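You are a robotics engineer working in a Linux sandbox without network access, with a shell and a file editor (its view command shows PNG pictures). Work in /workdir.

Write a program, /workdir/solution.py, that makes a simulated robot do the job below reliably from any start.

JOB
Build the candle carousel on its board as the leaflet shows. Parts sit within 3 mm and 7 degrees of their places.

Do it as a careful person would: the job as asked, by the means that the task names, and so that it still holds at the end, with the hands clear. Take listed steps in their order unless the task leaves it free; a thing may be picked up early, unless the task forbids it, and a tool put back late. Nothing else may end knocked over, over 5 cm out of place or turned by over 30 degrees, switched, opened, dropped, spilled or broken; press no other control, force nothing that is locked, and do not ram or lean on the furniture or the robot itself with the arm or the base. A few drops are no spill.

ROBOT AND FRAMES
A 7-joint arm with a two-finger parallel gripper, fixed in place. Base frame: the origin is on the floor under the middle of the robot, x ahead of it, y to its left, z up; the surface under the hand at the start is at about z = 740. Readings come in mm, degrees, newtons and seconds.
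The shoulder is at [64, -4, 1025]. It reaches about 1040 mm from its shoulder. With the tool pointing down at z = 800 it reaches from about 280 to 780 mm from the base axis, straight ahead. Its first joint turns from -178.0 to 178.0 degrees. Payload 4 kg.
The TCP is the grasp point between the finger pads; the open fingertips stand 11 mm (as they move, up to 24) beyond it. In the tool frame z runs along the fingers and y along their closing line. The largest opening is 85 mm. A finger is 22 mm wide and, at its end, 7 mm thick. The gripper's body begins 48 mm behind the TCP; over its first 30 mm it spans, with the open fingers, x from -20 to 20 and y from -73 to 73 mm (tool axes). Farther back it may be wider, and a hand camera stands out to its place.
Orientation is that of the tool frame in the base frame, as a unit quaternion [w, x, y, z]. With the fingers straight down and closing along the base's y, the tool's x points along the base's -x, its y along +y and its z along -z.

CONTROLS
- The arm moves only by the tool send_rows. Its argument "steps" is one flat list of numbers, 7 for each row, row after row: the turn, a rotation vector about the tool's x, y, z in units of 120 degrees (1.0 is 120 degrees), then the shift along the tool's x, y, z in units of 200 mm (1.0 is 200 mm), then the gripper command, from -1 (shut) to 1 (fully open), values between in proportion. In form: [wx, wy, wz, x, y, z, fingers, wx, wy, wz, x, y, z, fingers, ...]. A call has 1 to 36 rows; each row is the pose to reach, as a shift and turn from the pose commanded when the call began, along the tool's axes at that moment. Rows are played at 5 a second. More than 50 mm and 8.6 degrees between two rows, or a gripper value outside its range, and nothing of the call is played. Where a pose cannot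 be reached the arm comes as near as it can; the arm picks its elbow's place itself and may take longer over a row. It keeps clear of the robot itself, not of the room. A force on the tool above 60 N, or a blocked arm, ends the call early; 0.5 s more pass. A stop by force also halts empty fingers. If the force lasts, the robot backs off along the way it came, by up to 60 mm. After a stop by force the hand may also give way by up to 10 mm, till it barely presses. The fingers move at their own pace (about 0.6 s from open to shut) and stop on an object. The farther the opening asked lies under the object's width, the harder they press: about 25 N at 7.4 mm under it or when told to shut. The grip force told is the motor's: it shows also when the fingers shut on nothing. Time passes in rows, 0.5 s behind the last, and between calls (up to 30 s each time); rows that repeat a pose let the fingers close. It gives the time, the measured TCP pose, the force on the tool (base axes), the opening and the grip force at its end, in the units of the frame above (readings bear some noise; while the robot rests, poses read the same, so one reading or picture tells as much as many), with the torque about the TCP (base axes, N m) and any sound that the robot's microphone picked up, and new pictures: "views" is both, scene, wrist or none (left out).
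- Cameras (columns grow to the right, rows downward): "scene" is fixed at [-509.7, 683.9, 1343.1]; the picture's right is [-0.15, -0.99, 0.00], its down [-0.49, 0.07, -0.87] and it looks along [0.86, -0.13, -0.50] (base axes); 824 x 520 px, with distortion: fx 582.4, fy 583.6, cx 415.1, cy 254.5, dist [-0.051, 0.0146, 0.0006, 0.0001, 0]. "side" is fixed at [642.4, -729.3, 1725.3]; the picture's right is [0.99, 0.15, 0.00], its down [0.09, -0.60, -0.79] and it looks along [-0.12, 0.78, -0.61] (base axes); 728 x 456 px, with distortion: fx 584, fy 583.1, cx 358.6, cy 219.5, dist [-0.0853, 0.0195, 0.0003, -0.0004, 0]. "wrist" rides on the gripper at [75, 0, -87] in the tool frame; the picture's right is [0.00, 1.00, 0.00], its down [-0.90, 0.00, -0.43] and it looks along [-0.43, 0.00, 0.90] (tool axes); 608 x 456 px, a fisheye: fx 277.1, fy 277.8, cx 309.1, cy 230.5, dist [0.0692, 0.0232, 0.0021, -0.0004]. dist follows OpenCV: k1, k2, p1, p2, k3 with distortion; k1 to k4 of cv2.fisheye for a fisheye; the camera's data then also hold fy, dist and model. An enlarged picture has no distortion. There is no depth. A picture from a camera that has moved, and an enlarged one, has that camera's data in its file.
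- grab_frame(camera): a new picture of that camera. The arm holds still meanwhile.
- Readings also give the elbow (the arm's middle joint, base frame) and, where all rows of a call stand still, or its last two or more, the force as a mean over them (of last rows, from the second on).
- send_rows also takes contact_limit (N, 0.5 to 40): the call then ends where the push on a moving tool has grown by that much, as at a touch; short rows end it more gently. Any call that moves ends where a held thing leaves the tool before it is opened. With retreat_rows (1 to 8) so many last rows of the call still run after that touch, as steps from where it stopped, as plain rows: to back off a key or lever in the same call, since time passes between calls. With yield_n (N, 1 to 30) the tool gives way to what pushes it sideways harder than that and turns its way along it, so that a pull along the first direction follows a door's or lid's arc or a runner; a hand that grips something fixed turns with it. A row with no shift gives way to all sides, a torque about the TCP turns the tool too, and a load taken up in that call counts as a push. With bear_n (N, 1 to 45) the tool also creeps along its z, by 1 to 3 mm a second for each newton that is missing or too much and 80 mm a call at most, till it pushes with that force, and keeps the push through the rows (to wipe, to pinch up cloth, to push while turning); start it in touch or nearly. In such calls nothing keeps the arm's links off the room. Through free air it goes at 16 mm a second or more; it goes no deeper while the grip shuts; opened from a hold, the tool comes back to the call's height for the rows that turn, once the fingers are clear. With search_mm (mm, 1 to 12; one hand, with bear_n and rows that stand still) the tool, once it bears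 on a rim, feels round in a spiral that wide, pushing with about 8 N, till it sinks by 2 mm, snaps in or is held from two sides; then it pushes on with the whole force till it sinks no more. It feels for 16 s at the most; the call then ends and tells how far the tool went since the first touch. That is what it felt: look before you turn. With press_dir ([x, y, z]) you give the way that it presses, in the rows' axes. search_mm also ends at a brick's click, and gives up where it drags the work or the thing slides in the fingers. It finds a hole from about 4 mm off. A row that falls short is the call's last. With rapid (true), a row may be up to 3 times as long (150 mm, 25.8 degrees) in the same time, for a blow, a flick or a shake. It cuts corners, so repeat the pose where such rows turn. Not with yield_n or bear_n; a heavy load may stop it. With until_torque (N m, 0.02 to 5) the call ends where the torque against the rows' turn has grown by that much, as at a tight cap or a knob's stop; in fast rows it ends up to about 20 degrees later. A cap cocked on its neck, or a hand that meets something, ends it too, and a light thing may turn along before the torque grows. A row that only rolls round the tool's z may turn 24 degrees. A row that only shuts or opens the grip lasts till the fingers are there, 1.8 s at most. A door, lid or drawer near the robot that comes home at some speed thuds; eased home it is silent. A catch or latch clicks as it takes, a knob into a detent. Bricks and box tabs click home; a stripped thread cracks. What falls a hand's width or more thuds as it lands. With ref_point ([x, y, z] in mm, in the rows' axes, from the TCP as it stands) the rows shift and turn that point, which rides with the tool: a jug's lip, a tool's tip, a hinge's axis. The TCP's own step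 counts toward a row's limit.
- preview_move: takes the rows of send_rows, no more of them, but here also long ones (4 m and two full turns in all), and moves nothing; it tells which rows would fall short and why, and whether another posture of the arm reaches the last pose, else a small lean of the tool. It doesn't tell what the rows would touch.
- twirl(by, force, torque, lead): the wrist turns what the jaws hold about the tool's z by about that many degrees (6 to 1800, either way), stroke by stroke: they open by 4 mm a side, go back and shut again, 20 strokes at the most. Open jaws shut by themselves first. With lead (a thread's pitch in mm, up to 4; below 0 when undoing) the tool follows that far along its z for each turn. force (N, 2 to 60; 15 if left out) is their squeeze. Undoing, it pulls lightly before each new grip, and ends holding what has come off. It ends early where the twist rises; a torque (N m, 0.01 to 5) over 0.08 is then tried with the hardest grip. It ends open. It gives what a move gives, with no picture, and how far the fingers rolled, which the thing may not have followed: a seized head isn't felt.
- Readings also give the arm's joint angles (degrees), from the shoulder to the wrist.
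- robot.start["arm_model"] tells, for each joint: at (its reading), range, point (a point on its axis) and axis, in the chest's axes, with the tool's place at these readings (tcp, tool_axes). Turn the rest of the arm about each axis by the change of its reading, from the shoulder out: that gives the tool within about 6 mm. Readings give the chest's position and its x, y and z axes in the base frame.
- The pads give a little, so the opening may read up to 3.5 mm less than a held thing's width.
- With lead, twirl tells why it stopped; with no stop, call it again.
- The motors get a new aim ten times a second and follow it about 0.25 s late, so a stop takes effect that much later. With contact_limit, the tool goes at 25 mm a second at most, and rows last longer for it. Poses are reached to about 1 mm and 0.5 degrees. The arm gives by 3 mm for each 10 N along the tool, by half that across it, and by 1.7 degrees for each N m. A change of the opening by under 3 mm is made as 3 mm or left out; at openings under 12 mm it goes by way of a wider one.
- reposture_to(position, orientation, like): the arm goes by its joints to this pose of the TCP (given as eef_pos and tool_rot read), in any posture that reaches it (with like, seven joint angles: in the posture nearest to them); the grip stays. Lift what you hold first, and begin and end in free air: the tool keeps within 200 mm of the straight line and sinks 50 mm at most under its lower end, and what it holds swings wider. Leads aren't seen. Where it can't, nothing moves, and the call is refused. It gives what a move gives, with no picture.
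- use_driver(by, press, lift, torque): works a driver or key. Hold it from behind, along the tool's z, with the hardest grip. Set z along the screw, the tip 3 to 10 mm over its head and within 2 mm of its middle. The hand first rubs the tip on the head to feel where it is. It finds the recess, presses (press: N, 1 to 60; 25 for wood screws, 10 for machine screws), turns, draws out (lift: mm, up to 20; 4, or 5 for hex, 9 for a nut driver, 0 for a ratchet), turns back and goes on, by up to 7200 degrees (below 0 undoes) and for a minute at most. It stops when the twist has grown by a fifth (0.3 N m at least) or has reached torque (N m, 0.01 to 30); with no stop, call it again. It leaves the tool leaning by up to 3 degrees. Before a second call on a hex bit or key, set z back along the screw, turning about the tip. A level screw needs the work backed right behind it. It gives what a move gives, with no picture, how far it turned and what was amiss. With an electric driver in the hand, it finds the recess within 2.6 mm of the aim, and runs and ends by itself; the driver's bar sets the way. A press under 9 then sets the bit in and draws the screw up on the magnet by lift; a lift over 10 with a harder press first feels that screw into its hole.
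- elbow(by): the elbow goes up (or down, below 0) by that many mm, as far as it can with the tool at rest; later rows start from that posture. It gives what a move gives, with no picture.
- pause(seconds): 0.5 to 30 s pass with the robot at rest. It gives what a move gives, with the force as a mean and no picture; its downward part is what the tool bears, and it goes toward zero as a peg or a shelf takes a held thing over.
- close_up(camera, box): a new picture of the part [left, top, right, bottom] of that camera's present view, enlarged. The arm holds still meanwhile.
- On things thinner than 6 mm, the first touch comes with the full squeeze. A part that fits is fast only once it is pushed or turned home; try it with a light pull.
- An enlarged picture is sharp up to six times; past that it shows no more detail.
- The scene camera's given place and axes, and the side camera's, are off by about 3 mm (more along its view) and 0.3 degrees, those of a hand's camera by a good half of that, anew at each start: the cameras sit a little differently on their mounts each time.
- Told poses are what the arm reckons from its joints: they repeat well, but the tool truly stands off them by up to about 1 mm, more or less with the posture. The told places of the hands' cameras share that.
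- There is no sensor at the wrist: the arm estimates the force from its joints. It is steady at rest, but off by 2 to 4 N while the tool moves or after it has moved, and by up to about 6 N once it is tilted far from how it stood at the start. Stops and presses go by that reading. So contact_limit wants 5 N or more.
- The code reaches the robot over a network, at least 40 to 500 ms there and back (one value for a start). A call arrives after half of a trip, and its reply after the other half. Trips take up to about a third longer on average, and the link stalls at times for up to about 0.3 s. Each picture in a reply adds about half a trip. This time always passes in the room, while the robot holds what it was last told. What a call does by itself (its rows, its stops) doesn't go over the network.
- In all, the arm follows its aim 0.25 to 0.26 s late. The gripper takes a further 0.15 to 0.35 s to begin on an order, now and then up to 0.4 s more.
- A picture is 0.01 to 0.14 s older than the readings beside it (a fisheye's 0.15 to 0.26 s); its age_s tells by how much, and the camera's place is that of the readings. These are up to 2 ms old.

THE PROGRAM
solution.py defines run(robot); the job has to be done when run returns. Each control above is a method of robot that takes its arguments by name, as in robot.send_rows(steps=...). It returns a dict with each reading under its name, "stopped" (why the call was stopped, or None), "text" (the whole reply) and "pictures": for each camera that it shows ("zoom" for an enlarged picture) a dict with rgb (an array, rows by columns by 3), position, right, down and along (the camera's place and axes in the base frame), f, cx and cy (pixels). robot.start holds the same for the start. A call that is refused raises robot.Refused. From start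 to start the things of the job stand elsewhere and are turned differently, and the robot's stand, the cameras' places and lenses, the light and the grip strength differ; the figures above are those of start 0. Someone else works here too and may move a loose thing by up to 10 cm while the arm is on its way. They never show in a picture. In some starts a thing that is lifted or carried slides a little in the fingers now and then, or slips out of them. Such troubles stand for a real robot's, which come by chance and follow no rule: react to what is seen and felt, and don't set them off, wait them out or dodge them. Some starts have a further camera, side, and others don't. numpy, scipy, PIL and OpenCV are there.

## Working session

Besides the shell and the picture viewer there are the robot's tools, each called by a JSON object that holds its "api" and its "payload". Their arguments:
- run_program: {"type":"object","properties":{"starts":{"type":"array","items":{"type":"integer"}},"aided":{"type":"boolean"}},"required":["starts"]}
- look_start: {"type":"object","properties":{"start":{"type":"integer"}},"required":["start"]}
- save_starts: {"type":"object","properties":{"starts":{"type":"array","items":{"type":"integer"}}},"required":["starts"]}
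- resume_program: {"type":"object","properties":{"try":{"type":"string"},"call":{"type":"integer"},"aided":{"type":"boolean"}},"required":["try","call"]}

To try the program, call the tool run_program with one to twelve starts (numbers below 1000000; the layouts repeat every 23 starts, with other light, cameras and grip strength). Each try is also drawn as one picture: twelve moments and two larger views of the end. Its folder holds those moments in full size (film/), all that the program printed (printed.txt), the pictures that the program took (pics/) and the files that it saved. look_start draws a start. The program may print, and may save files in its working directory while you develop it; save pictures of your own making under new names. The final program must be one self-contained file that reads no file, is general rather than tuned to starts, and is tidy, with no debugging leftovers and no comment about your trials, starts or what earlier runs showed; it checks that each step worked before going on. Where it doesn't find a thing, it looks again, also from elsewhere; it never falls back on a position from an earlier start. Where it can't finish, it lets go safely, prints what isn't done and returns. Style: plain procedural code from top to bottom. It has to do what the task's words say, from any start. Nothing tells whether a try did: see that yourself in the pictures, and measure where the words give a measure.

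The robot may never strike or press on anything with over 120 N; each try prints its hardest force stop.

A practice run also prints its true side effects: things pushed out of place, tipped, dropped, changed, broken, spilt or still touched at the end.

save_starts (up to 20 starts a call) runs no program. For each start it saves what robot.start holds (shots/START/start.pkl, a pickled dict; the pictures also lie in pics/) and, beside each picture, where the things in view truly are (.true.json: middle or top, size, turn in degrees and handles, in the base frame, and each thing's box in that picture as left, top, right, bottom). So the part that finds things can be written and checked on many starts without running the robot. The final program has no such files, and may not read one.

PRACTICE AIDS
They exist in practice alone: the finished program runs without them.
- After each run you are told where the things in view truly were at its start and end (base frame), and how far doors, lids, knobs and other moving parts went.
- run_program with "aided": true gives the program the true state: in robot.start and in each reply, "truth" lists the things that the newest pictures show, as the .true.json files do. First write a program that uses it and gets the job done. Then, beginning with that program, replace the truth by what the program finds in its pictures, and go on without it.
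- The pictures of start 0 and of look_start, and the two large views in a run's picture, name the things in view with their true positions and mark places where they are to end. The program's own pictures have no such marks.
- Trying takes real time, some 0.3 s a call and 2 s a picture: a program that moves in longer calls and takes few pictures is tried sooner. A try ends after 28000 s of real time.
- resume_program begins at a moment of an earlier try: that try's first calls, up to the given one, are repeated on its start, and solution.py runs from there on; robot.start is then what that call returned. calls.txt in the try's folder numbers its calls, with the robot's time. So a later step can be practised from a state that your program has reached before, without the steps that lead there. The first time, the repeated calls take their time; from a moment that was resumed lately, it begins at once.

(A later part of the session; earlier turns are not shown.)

View /workdir/v/s.png

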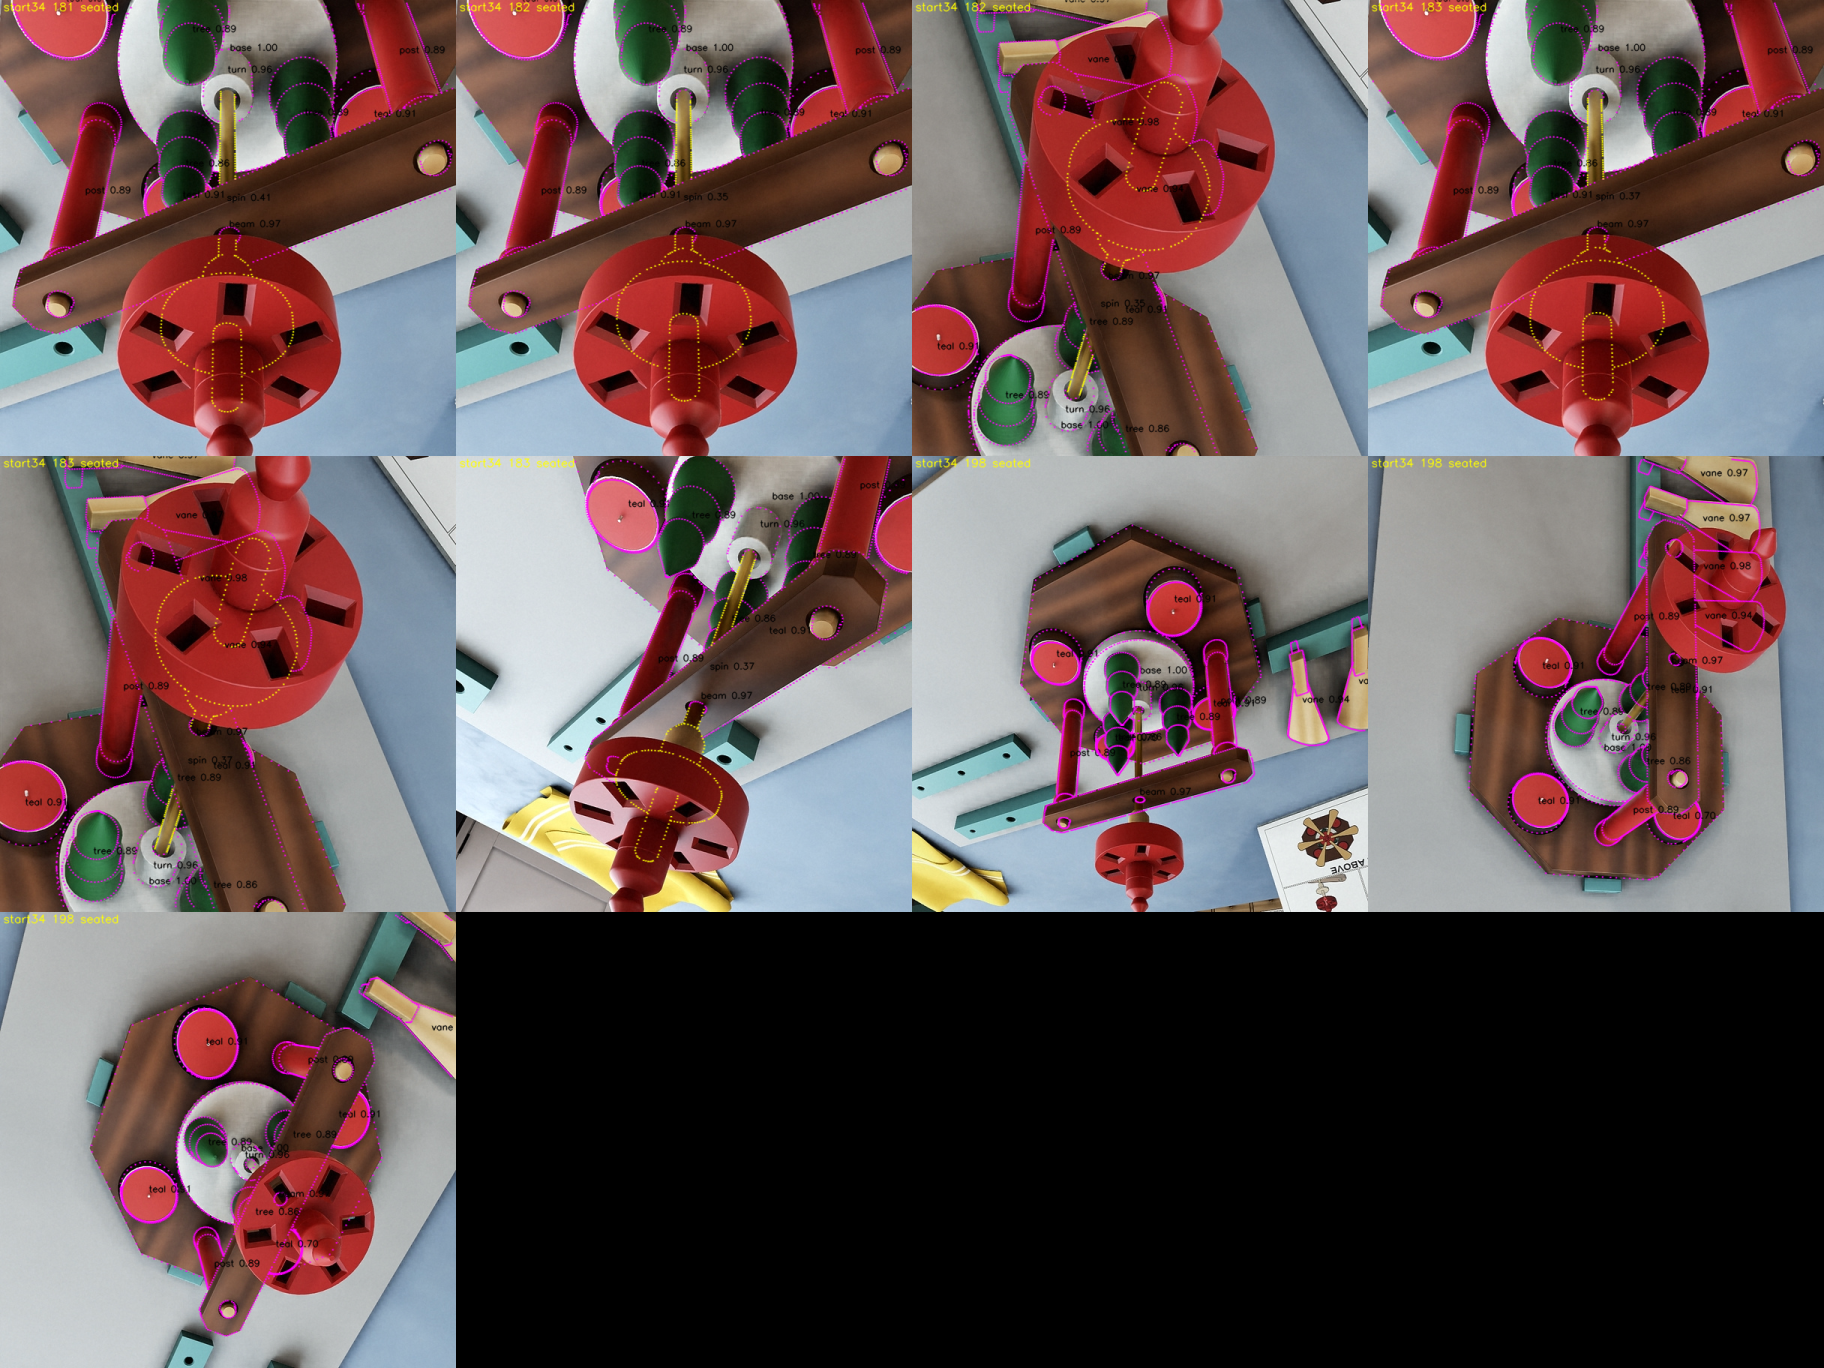

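```bash
cd /workdir && wc -l src/*.py && cat build.py
```

```text
    87 src/a_math.py
   141 src/b_shape.py
   133 src/c_parts.py
   449 src/d_vision.py
   119 src/e_arm.py
   390 src/f_plan.py
   277 src/g_look.py
   547 src/h_act.py
  2143 total
import glob,sys
src=''.join(open(f).read() for f in sorted(glob.glob('/workdir/src/*.py')))
if 'final' in sys.argv: src=''.join(l for l in src.splitlines(True) if not l.rstrip().endswith('# DBG'))
else: src+='\n\n'+open('/workdir/dev/dbg.py').read()
if 'drop' in sys.argv: src+='\n\n'+open('/workdir/dev/drop.py').read()
open(sys.argv[2] if len(sys.argv)>2 else '/workdir/solution.py','w').write(src); compile(src,'s','exec'); print(len(src.splitlines()),'lines')
```

```bash
cd /workdir && cat src/h_act.py
```

```text
# ---------------------------------------------------------------- the seats

def list_seats():
    """The places of the parts in the leaflet's order, each relative to the part that carries it.
    pins: the seats whose parts can't be taken out while this one is filled."""
    seats = []

    def add(name, on, T, pins=()):
        seats.append(dict(kind=S["kinds"][name], on=on, T=T, pins=[on, *pins], thing=None, goes=0))
        return seats[-1]
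    for x, y in ((50, 50), (-50, 50), (-50, -50), (50, -50)):
        add("tealight", None, shift(x, y, -6))
    turntable = add("turntable", None, shift(0, 0, -10) @ turn("z", 30))
    for a in (0, 120, 240):
        add("tree", turntable, turn("z", a) @ shift(30.8, 0, 17))
    beam = add("beam", None, shift(0, 0, 115), [add("post", None, shift(x, 0, -13)) for x in (66, -66)])
    hub = add("hub", add("spindle", beam, shift(0, 0, -97), [turntable]), shift(0, 0, 148))
    for a in (0, 180, 60, 240, 120, 300):
        add("vane", hub, turn("z", a) @ shift(21, 0, 16))
    return seats


def drawn_at(seat):
    """The part's pose as the leaflet shows it."""
    return (drawn_at(seat["on"]) if seat["on"] else S["base"]["T"]) @ seat["T"]


def carrier(seat):
    return seat["on"]["thing"] if seat["on"] else S["base"]


def goal_of(seat):
    """The part's pose on its carrier as that really stands."""
    if carrier(seat) is None:
        return drawn_at(seat)
    T = carrier(seat)["T"] @ seat["T"]
    if seat["kind"]["name"] == "hub":
        T = alike(S["kinds"]["spindle"], T, drawn_at(seat))
    return T


def alike(kind, T, wanted):
    """Of the poses that look the same as T, the one nearest to the wanted."""
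    if not kind["count"]:
        return T @ turn("z", heading((inverse(T) @ wanted)[:3, 0]))
    return min(T @ likenesses(kind), key=lambda A: apart(A, wanted)[1])


def riders_of(thing):
    return [seat["thing"] for seat in S["seats"] if seat["thing"] and carrier(seat) is thing]


def stand_at(thing, T):
    """Notes a new pose of a built-in part, and of all that it carries."""
    for rider in riders_of(thing):
        stand_at(rider, T @ inverse(thing["T"]) @ rider["T"])
    thing["T"] = T


def built_in(*but):
    return [t for t in others(*but) if t["seat"] or t is S["held"]]


def measure_turn(thing, views, but):
    """Fits how the turntable or the hub is turned, going by its holes and by the parts that stand in them."""
    kind, T = thing["kind"], thing["T"]
    seats = [s for s in S["seats"] if carrier(s) is thing and s is not but]
    riders = [s for s in seats if s["thing"]]
    cover = built_in(thing, *[s["thing"] for s in riders])
    whole = dict(shape=mounted(kind["shape"], [(s["kind"]["shape"], s["T"]) for s in riders]))

    def turned(T):
        return fit(whole, T, views, cover, 4.0, (0.2, 0.2, 0.1, 0.1, 0.1, 5), 0.2, 700, about=T[:3, 3])
    T, share = turned(T if riders else turned_to_marks(kind, T, views, cover))
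    if riders and (share < 0.4 or (len(views) > 2 and but is None)):
        span = 180 if len(views) > 1 else 24
        best = max((turned(T @ turn("z", a)) for a in range(-span, span + 1, 12)), key=lambda result: result[1])
        log("   scanned", share, best[1], heading((inverse(T) @ best[0])[:3, 0]))  # DBG
        T, share = best if best[1] > share + 0.06 else (T, share)
    log("   turn share", share, "by", heading((inverse(thing["T"]) @ T)[:3, 0]))  # DBG
    degrees = heading((inverse(thing["T"]) @ T)[:3, 0])
    if share > (0.3 if abs(degrees) < 1.5 else 0.5):
        stand_at(thing, thing["T"] @ turn("z", degrees))


def measure_built(thing, views, but=None):
    """Fits a part that carries others, since it may have turned or shifted; the part in the seat
    named last is not relied on. Gives the share of the outline that fits."""
    kind, before = thing["kind"], thing["T"]
    give = np.array({"base": (1, 1, 0.3, 0.01, 0.01, 1), "spindle": (1, 1, 0.3, 0.6, 0.6, 0.1),
                     "beam": (1, 1, 0.3, 0.1, 0.1, 1)}.get(kind["name"], (1, 1, 0.2, 0.5, 0.5, 0.01)))
    T, share = fit(kind, before, views, built_in(thing), 3.0, give, 0.1, 260)
    if share < 0.55:
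        T, share = max((T, share), fit(kind, before, views, built_in(thing), 10.0, give * [5, 5, 1, 1, 1, 3], 0.1, 260),
                       key=lambda result: result[1])
    if kind["count"] > 2 and share > 0.25:
        stand_at(thing, T)
        measure_turn(thing, views, but)
        T, share = fit(kind, thing["T"], views, built_in(thing), 1.5, give, 0.1, 400)
    log("built", kind["name"], "share", share, "moved", T[:3, 3] - before[:3, 3], np.degrees(rotvec(T[:3, :3] @ before[:3, :3].T)), "yaw", heading((inverse(S["board"]) @ T)[:3, 0]), "at", on_board(T[:3, 3]), "tilt", angle(T[:3, 2], UP))  # DBG
    keep("built", views, built_in(thing) + [dict(kind=kind, T=T, score=share)])  # DBG
    stand_at(thing, T if share > 0.4 else before)
    return share


def seen_seated(seat, views):
    """Fits the part in its seat. Gives its pose, and a word for what the views show:
    right, wrong, gone or unclear."""
    kind, thing = seat["kind"], seat["thing"]
    if seat["on"] and seat["on"]["kind"]["count"] > 2:
        measure_built(carrier(seat), views, seat)
    if kind["count"] > 2:
        measure_built(thing, views, seat)
    T, share = fit(kind, thing["T"], views, others(thing), 4.0, (2, 2, 2, 4, 4, 4), 0.4)
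    goal, point = alike(kind, goal_of(seat), T), kind["shape"]["middle"] * (kind["name"] != "vane")
    off, tilt = apply(T, point) - apply(goal, point), angle(T[:3, 2], goal[:3, 2])
    painted, sway = filled(kind, T, views, others(thing)), 12 if kind["name"] in ("beam", "spindle", "hub") else 4
    log("seated", kind["name"], "share", share, "painted", painted, "off", off, "tilt", tilt, "yaw", heading((inverse(drawn_at(seat)) @ T)[:3, 0]))  # DBG
    keep("seated", views, others(thing) + [dict(kind=kind, T=T, score=share)])  # DBG
    if share * min(painted / 0.7, 1) > 0.5:
        return T, "right" if np.hypot(*off[:2]) < sway and abs(off[2]) < 3 and tilt < 6.5 else "wrong"
    return T, "gone" if painted < 0.3 or (painted < 0.55 and share < 0.45) else "unclear"


def check_seat(seat, views):
    """Looks at a part in its seat, from more sides while in doubt; frees the seat where it is not in."""
    thing, kind, close = seat["thing"], seat["kind"], views * (len(views) == 1)
    points = cloud_of(thing)
    T, word = seen_seated(seat, views)
    if any(s["thing"] and any(pinned is seat for pinned in s["pins"]) for s in S["seats"]):
        return True
    while word != "right" and len(close) < 3:
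        travel(viewpoint(points, 160 + kind["shape"]["radius"], [camera(v)[:3, 3] for v in close], thing, 40.0))
        close.append(close_view(points, 16))
        T, word = seen_seated(seat, close)
    if word == "unclear":
        found = max((judged(kind, A, close, others(thing), 10.0) for A in [T] + rivals(thing, close)), key=lambda t: t["score"])
        if found["score"] > 0.7 and gap(kind, found["T"], thing["T"]) > 8:
            T, word = found["T"], "wrong"
    if word in ("wrong", "gone"):
        seat["thing"] = None
        thing.update(seat=None, T=T, score=0.6)
    if word == "gone":
        lose(thing)
    return seat["thing"] is not None


# ---------------------------------------------------------------- taking and setting down

HOME = 2.0  # a part that stands no higher than this over its place is in


def let_go(width):
    """Opens the fingers and draws them back."""
    thing = S["held"]
    if thing:
        thing["T"], S["held"] = S["tool"] @ S["grip"], None
    set_fingers(width, 3)
    move(S["aim"] @ shift(0, 0, -BACK), 10, rest=2)


def grasp(thing, plan, views):
    """Shuts the fingers on the part as planned, after a last look. Gives the part's pose in the tool's frame."""
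    kind, width = thing["kind"], plan["width"]
    held_at = inverse(thing["T"]) @ plan["tool"]
    log("plan", kind["name"], plan["cost"], plan["parts"], "spare", plan["spare"], "tilts", angle(plan["tool"][:3, 2], -UP), angle(plan["place"][:3, 2], -UP), "tcp in part", plan["G"][:3, 3])  # DBG
    S["width"] = width + plan["spare"]
    S["shunned"].append(plan["tool"])
    travel(plan["tool"] @ shift(0, 0, -BACK))
    view = close_view(cloud_of(thing), 14)
    painted = filled(kind, thing["T"], [view], others(thing))
    T, share = fit(kind, thing["T"], views + [view], others(thing), 2.5)
    T, share = fit(kind, T, [view], others(thing), 1.5, (0.5, 0.5, 0.3, 0.3, 0.3, 0.5), 0.1)
    log("last look", kind["name"], "painted", painted, "share", share, "moved", gap(kind, thing["T"], T))  # DBG
    keep("last", [view], others(thing) + [dict(kind=kind, T=T, score=share)])  # DBG
    if share < 0.4 or (painted < 0.5 and share < 0.7):
        raise Trouble(f"the {kind['name']} is not seen where it was")
    stand_at(thing, T)
    start, there = S["aim"], T @ held_at
    move(aim_for(there @ shift(0, 0, 8 - BACK)), 8, rest=1)
    if not move(aim_for(there), 5, rest=1, contact_limit=10) and apart(S["tool"], there)[0] > 2.0:
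        move(start, 8)
        raise Trouble(f"the hand met something at the {kind['name']}")
    set_fingers(width - kind.get("squeeze", width), 3)
    if hand_empty() or not -4.0 < S["reading"]["opening"] - width < 3.0:
        let_go(width + plan["spare"] + 4)
        raise Trouble(f"the fingers missed the {kind['name']}")
    S["shunned"].pop()
    return moved(inverse(plan["G"]), (inverse(S["tool"]) @ there)[:3, 3] * [1, 0, 1])


def pick(thing, plan, views):
    """Takes the part as planned and lifts it clear."""
    S["grip"] = grasp(thing, plan, views)
    S["held"], S["hold"], S["came from"] = thing, plan["width"], thing["T"]
    if not move(moved(S["aim"], 30 * UP), 6, rest=2):
        check_hold()
        raise Trouble(f"the {thing['kind']['name']} could not be lifted")
    measure_held()


def drag(thing):
    """Draws a part that the fingers can't get round a little way toward open ground."""
    plan = plan_drag(thing)
    if plan is None:
        raise Trouble(f"the hand can't get at the {thing['kind']['name']}")
    T, way = plan
    log("drag", thing["kind"]["name"], on_board(T[:3, 3]), way @ S["board"][:3, :3], "tilt", angle(T[:3, 2], -UP))  # DBG
    S["width"] = 0.0
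    travel(moved(T, 20 * UP))
    move(aim_for(moved(T, 5 * UP)), 5, rest=1)
    move(moved(S["aim"], -8 * UP), 1.5, rest=1, contact_limit=6)
    move(moved(S["aim"], (S["tool"][2, 3] - S["aim"][2, 3] - 1.5) * UP), 2, rest=1)
    move(moved(S["aim"], way), 3, rest=1, contact_limit=20)
    move(moved(S["aim"], 22 * UP), 5, rest=1)
    thing["T"] = moved(thing["T"], 0.6 * way)


def place_for(targets, rise):
    """The best of the targets for the part as it is held: the part's pose and the spare opening."""
    poses, extra = spread_out(S["held"]["kind"], targets)
    near, grip = obstacles(others(S["held"]), *[T[:3, 3] for T, _ in targets]), dict(G=inverse(S["grip"]), width=S["hold"])
    stand = best_stand(S["held"]["kind"], grip, poses, extra, near, rise, PLACE_TILT + 8)
    return stand and (poses[stand[1]], stand[2])


def tool_with(T, height=0.0):
    """The tool pose that puts the held part so high over the pose T."""
    return moved(T, height * UP) @ inverse(S["grip"])


def height_over(T):
    return (S["tool"] @ S["grip"])[2, 3] - T[2, 3]


def line_up(T, heights):
    """Goes down in steps, each of which trims the held part's place over the pose T."""
    for k, height in enumerate(heights):
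        tool = tool_with(T, height)
        move(between(moved(S["aim"], (tool - S["tool"])[2, 3] * UP), aim_for(tool), 0.6 if k else 1.0), 4, rest=2)
        log("   lined up", (S["tool"] @ S["grip"])[:2, 3] - T[:2, 3])  # DBG


def lower(T, height, speed, limit):
    """Goes straight down till the held part stands that high over T or meets something."""
    free = move(moved(S["aim"], (height - height_over(T)) * UP), speed, rest=1, contact_limit=limit)
    check_hold()
    return free


def lay_down(targets):
    """Lays the held part down at one of the targets."""
    place = place_for(targets, 30.0) if targets else None
    if not place:
        return False
    T, spare = place
    travel(tool_with(T, 25))
    measure_held()
    line_up(T, [20])
    if not (lower(T, 5, 4, 9.0) and lower(T, -0.5, 1.5, 6.0)) and height_over(T) > 4:
        S["blocked"].append(apply(T, S["held"]["kind"]["cloud"]))
        move(moved(S["aim"], 30 * UP), 8, rest=1)
        raise Trouble(f"something lies where the {S['held']['kind']['name']} was to be laid")
    log("laid", S["held"]["kind"]["name"], height_over(T))  # DBG
    let_go(S["hold"] + spare)
    return True


def lookout(hover, thing):
    """The tool pose near hover from which the camera sees the thing best, past the hand and the part in it."""
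    points = cloud_of(thing)
    points = points[points[:, 2] > points[:, 2].max() - 55]
    points = points[::len(points) // 150 + 1]
    near, load = obstacles(others(S["held"]), hover[:3, 3]), present_load()
    least = min(room_at(hover, load, near) - 1, 8.0)

    def shown(T):
        view = dict(S["lens"], told=T @ S["eye"], tool=T, opening=S["hold"])
        return in_sight(view, points, [dict(S["held"], T=T @ S["grip"])]).mean()
    if shown(hover) > 0.32:
        return hover
    asides = [moved(hover, 42 * turn("z", a)[:3, 0] + 8 * UP) for a in range(0, 360, 30)]
    asides = [T for T in asides if ease(T) > 0 and all(room_at(between(hover, T, s), load, near) > least for s in (0.4, 0.7, 1))]
    log("   lookout", shown(hover), [round(shown(T), 2) for T in asides])  # DBG
    return max([hover] + asides, key=lambda T: shown(T) + 0.12 * (T is hover))


def hover_over(seat):
    """Brings the held part over its seat and measures both. Gives the part's goal and the spare opening."""
    kind = seat["kind"]
    height = kind["sink"] + {"tree": 36.0, "vane": 24.0}.get(kind["name"], 15.0)
    for _ in range(4):
        place = place_for([(goal_of(seat), 0.0)], height)
        if not place:
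            raise Trouble(f"no room to set the {kind['name']} in as it is held")
        planned, spare = place
        hover, grip = tool_with(planned, height), S["grip"]
        aside = lookout(hover, carrier(seat))
        travel(aside)
        check_hold()
        S["held"]["T"] = S["tool"] @ S["grip"]
        if measure_built(carrier(seat), [close_view(cloud_of(carrier(seat)), 16)]) < 0.4:
            S["unsure"] = True
        if aside is not hover:
            move(hover, 12, rest=2)
        if not measure_held():
            travel(moved(hover, 50 * UP + 50 * unit((hover[:3, 3] - S["board"][:3, 3] + 1) * [1, 1, 0])))
            if not measure_held():
                raise Trouble(f"the {kind['name']} sits badly in the fingers")
            continue
        goal = alike(kind, goal_of(seat), planned)
        if gap(kind, goal, planned) < 8 and gap(kind, grip, S["grip"]) < 12:
            return alike(kind, goal, S["tool"] @ S["grip"]), spare
    raise Trouble(f"the {kind['name']} could not be lined up with its seat")


def press_in(seat, goal, aside, limit):
    """Lowers the held part into its seat, so far aside of it (along and across the hand).
    Gives how far it stays short, and lifts it again where it isn't home."""
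    sink, across = seat["kind"]["sink"], unit(S["tool"][:3, 1] * [1, 1, 0])
    goal = moved(goal, aside[0] * np.cross(across, UP) + aside[1] * across)
    line_up(goal, [sink + 10, sink + 6, sink + 3])
    if sink < 50 or (lower(goal, sink - 8, 1.5, limit) and lower(goal, 30, 5, limit)):
        lower(goal, -2, 1.5, limit)
    short = height_over(goal)
    log("insert", seat["kind"]["name"], aside, "height", height_over(goal), "force", S["reading"]["wrist_force"], "side", ((S["tool"] @ S["grip"])[:2, 3] - goal[:2, 3]))  # DBG
    if short > HOME:
        move(moved(S["aim"], (sink + 15 - short) * UP), 5, rest=2)
    return short


def insert(seat):
    """Sets the held part into its seat, lets go of it and checks it."""
    thing, kind = S["held"], seat["kind"]
    short, grips = np.inf, []
    for aside in ((0, 0), (0, 0), (0, 0), (1.5, 0), (-1.5, 0), (0, 1.5), (0, -1.5)):
        goal, spare = hover_over(seat)
        grips.append(S["grip"])
        if len(grips) > 2 and angle(grips[0][:3, 2], S["grip"][:3, 2]) > 8:
            raise Trouble(f"the {kind['name']} has turned in the fingers")
        short = press_in(seat, goal, aside, 15.0 if short < 0.3 * kind["sink"] else 8.0)
        if short <= HOME:
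            break
    else:
        raise Trouble(f"the {kind['name']} does not go into its seat")
    let_go(S["hold"] + spare)
    thing["seat"], seat["thing"] = seat, thing
    thing["T"] = alike(kind, goal_of(seat), drawn_at(seat))
    points = np.vstack([cloud_of(t) for t in [thing] + [carrier(seat)] * (kind["name"] in ("tree", "vane"))])
    if not check_seat(seat, [close_view(points, 16)]):
        S["unsure"] = True
        raise Trouble(f"the {kind['name']} does not sit right")
    S["unsure"] |= all(s["thing"] for s in S["seats"])


def off_true(seat):
    """By what turn about its axis and by what shift the turntable or the hub would come to the leaflet's pose."""
    T = seat["thing"]["T"]
    wanted = alike(seat["kind"], drawn_at(seat), T)
    return wrap(heading(wanted[:3, 0]) - heading(T[:3, 0])), (wanted[:3, 3] - T[:3, 3]) * [1, 1, 0]


def crooked():
    """The seats of the turntable and, once all vanes balance it, the hub, where these need setting straight."""
    done = all(s["thing"] for s in S["seats"])
    return [s for s in S["seats"] if s["thing"] and s["kind"]["count"] > 2 and s["goes"] < 8
            and (done or s["kind"]["name"] == "turntable")
            and (abs(off_true(s)[0]) > {"hub": 2.0}.get(s["kind"]["name"], 3.5) or np.linalg.norm(off_true(s)[1]) > 2.0)]


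def straighten(seat):
    """Turns and shifts the turntable or the hub to the leaflet's pose, holding it or a part that stands in it."""
    thing, views = seat["thing"], []
    for _ in range(2):
        travel(viewpoint(cloud_of(thing), 220, [camera(v)[:3, 3] for v in views], thing, 25.0))
        views.append(close_view(cloud_of(thing), 30))
    measure_built(thing, views)
    if not any(s is seat for s in crooked()):
        return
    (degrees, by), centre = off_true(seat), thing["T"][:3, 3]
    log("straighten", thing["kind"]["name"], degrees, by)  # DBG
    upright = pose(turn("z", degrees)[:3, :3] @ swing(thing["T"][:3, 2], UP))
    steps = [shift(*(centre + share * by)) @ between(np.eye(4), upright, min(share, 1)) @ shift(*-centre)
             for share in (*np.linspace(0, 1, 9), 1.25, 1)]
    near = obstacles(others(thing, *riders_of(thing)), centre)
    for handle in [thing] + riders_of(thing):
        plan = plan_move(handle, [(handle["T"], 0.0)], others(handle))
        if plan and all(ease(D @ plan["tool"]) > 0 and room_at(D @ plan["tool"], load_of(plan["width"], spare=plan["spare"]), near) > 2
                        for D in steps):
            grasp(handle, plan, views)
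            play(paced([D @ S["aim"] for D in steps], 2.0, 3.0) + [steps[-1] @ S["aim"]] * 2, contact_limit=15)
            let_go(plan["width"] + plan["spare"])
            stand_at(thing, steps[-1] @ thing["T"])
            S["unsure"] = True
            return
    seat["goes"] = 8
    raise Trouble(f"no grip to set the {thing['kind']['name']} straight")


def free_seats(kind):
    return [seat for seat in S["seats"] if seat["kind"] is kind and not seat["thing"]]


def goals_for(kind):
    """The goals (pose, cost) of the free seats for a kind of part; the first comes cheapest."""
    return [(goal_of(seat), 2.0 * (k > 0)) for k, seat in enumerate(free_seats(kind))]


def shift_part(thing, views):
    """Lays a part down elsewhere, where it is out of the way and can be taken for its seat."""
    for targets in ways_on(thing) if can_take(thing, others(thing)) else []:
        plan = plan_move(thing, targets, others(thing))
        if plan:
            pick(thing, plan, views)
            if not lay_down(targets):
                raise Trouble(f"no room to lay the {thing['kind']['name']} down")
            return True
    return False


def work_on(seat):
    """One step toward filling a seat: finding a part, clearing the way, turning the part or setting it in.
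    Parts near the base come first, since the carousel grows over them."""
    kind = seat["kind"]
    if not loose(kind):
        seat["goes"] += 3
        survey()
        return
    thing = min(loose(kind), key=lambda t: (t["tries"] // 3, bool(in_the_way(kind, t["T"], t)), t["score"] < 0.55,
                                            kind["name"] == "tree" and t["T"][2, 2] > 0.7,
                                            np.linalg.norm(on_board(middle_of(t))[:2])))
    thing["tries"] += 1
    cover = in_the_way(kind, thing["T"], thing) + in_the_way(kind, goal_of(seat), thing)
    if cover and shift_part(cover[0], inspect(cover[0])):
        return
    views = inspect(thing)
    goals = [(T, cost + 30.0 * bool(cost and in_the_way(kind, T, thing))) for T, cost in goals_for(kind)]
    plan = plan_move(thing, goals, others(thing), kind["sink"] + 15.0)
    if plan:
        pick(thing, plan, views)
        insert(free_seats(kind)[plan["target"]])
    elif not shift_part(thing, views):
        near = sorted((cKDTree(cloud_of(t)).query(middle_of(thing))[0], k, t) for k, t in enumerate(loose()) if t is not thing)
        near = [t for distance, _, t in near if distance < 130] * (not can_take(thing, others(thing)))
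        near = [t for t in near if can_take(thing, others(thing, t))] or near * can_take(thing, others(thing, *near))
        if not any(shift_part(t, inspect(t)) for t in near):
            drag(thing)


def recover():
    """After trouble: notes a lost part, or lays down the one that is still held."""
    thing = S["held"]
    thing["T"] = S["tool"] @ S["grip"]
    if hand_empty():
        S["held"], S["unsure"] = None, True
        lose(thing)
        set_fingers(40)
        return
    as_held = [pose(thing["T"][:3, :3])]
    if not (lay_down(free_places(thing) + [(S["came from"], 2.0)]) or lay_down(free_places(thing, as_held))):
        raise Trouble(f"no place to lay the {thing['kind']['name']} down")


def give_up_hold():
    """Lowers what is held till it rests on something, and lets go."""
    move(moved(S["aim"], (TABLE_TOP + S["board"][2, 3] - S["tool"][2, 3]) * UP), 4, contact_limit=6)
    let_go(S["hold"] + 8)
    S["unsure"] = True


def review():
    """Looks at all that is built from three sides and frees the seats whose parts are not in."""
    S["reviews"] += 1
    S["unsure"] = S["reviews"] < 3
    built = [seat for seat in S["seats"] if seat["thing"]]
    points, views = np.vstack([cloud_of(S["base"])] + [cloud_of(seat["thing"]) for seat in built]), []
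    for _ in range(3 * bool(built)):
        travel(viewpoint(points, 200 + 0.7 * np.ptp(points[:, 2]), [camera(v)[:3, 3] for v in views], lean=45.0))
        views.append(close_view(points))
    for thing in [S["base"]] * bool(built) + [seat["thing"] for seat in built if seat["kind"]["count"] > 2]:
        measure_built(thing, views)
    for seat in reversed(built):
        check_seat(seat, views)
    S["unsure"], S["reviews"] = False, 0


def build():
    """Fills the seats in their order. Stops at a seat that takes too many goes."""
    failures = 0
    for _ in range(250):
        seat = next((s for s in S["seats"] if not s["thing"]), None)
        try:
            if S["held"]:
                recover() if failures < 3 or hand_empty() else give_up_hold()
            elif S["lost"]:
                kind, point = S["lost"].pop()
                if lacking(kind):
                    search_near(kind, point)
            elif S["unsure"]:
                review()
            elif crooked():
                seat = crooked()[0]
                seat["goes"] += 1
                straighten(seat)
            elif seat is None or seat["goes"] >= 16:
                return
            else:
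                seat["goes"] += 1
                log("=== seat", seat["kind"]["name"], "go", seat["goes"], "t", S["reading"]["time"], "cpu", time.process_time())  # DBG
                work_on(seat)
        except (Trouble, S["robot"].Refused) as trouble:
            print(f"At {S['reading']['time']:.0f} s: {trouble}.")
            log("TROUBLE", trouble)  # DBG
            S["troubles"] = S.get("troubles", 0) + 1  # DBG
            if S["troubles"] >= MOST_TROUBLES: return  # DBG
        failures = failures + 1 if S["held"] else 0


def prepare(robot):
    S.clear()
    S.update(robot=robot, mount=np.eye(4), grey=np.float32([180] * 3), width=85.0, held=None, table=740.0,
             offset=np.zeros(3), room=np.zeros((0, 3)), lost=[], blocked=[], shunned=[], surveys=0, reviews=0, unsure=False)
    take_reading(robot.start)
    S["aim"], S["lens"] = S["tool"], wide_view(robot.start)
    S["eye"] = inverse(S["tool"]) @ S["lens"]["told"]
    corners = np.array([(x * BOARD[0], y * BOARD[1], BOARD_TOP) for x, y in ((1, 1), (-1, 1), (-1, -1), (1, -1))])
    S["rim"] = np.vstack([line_points(a, b, 4.0) for a, b in zip(corners, np.roll(corners, 1, axis=0))])
    learn_arm()
    describe_kit()
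    S["seats"] = list_seats()


def run(robot):
    prepare(robot)
    try:
        find_base()
        survey()
        if any(lacking(seat["kind"]) for seat in S["seats"]):
            survey()
        build()
        travel(viewpoint(S["board"][None, :3, 3], 450, least=S["board"][2, 3] + 300))
    except Trouble as trouble:
        print(f"Stopped: {trouble}.")
    missing = [seat["kind"]["name"] for seat in S["seats"] if not seat["thing"]]
    print("Not done: " + ", ".join(missing) if missing else "The carousel is built.")
```

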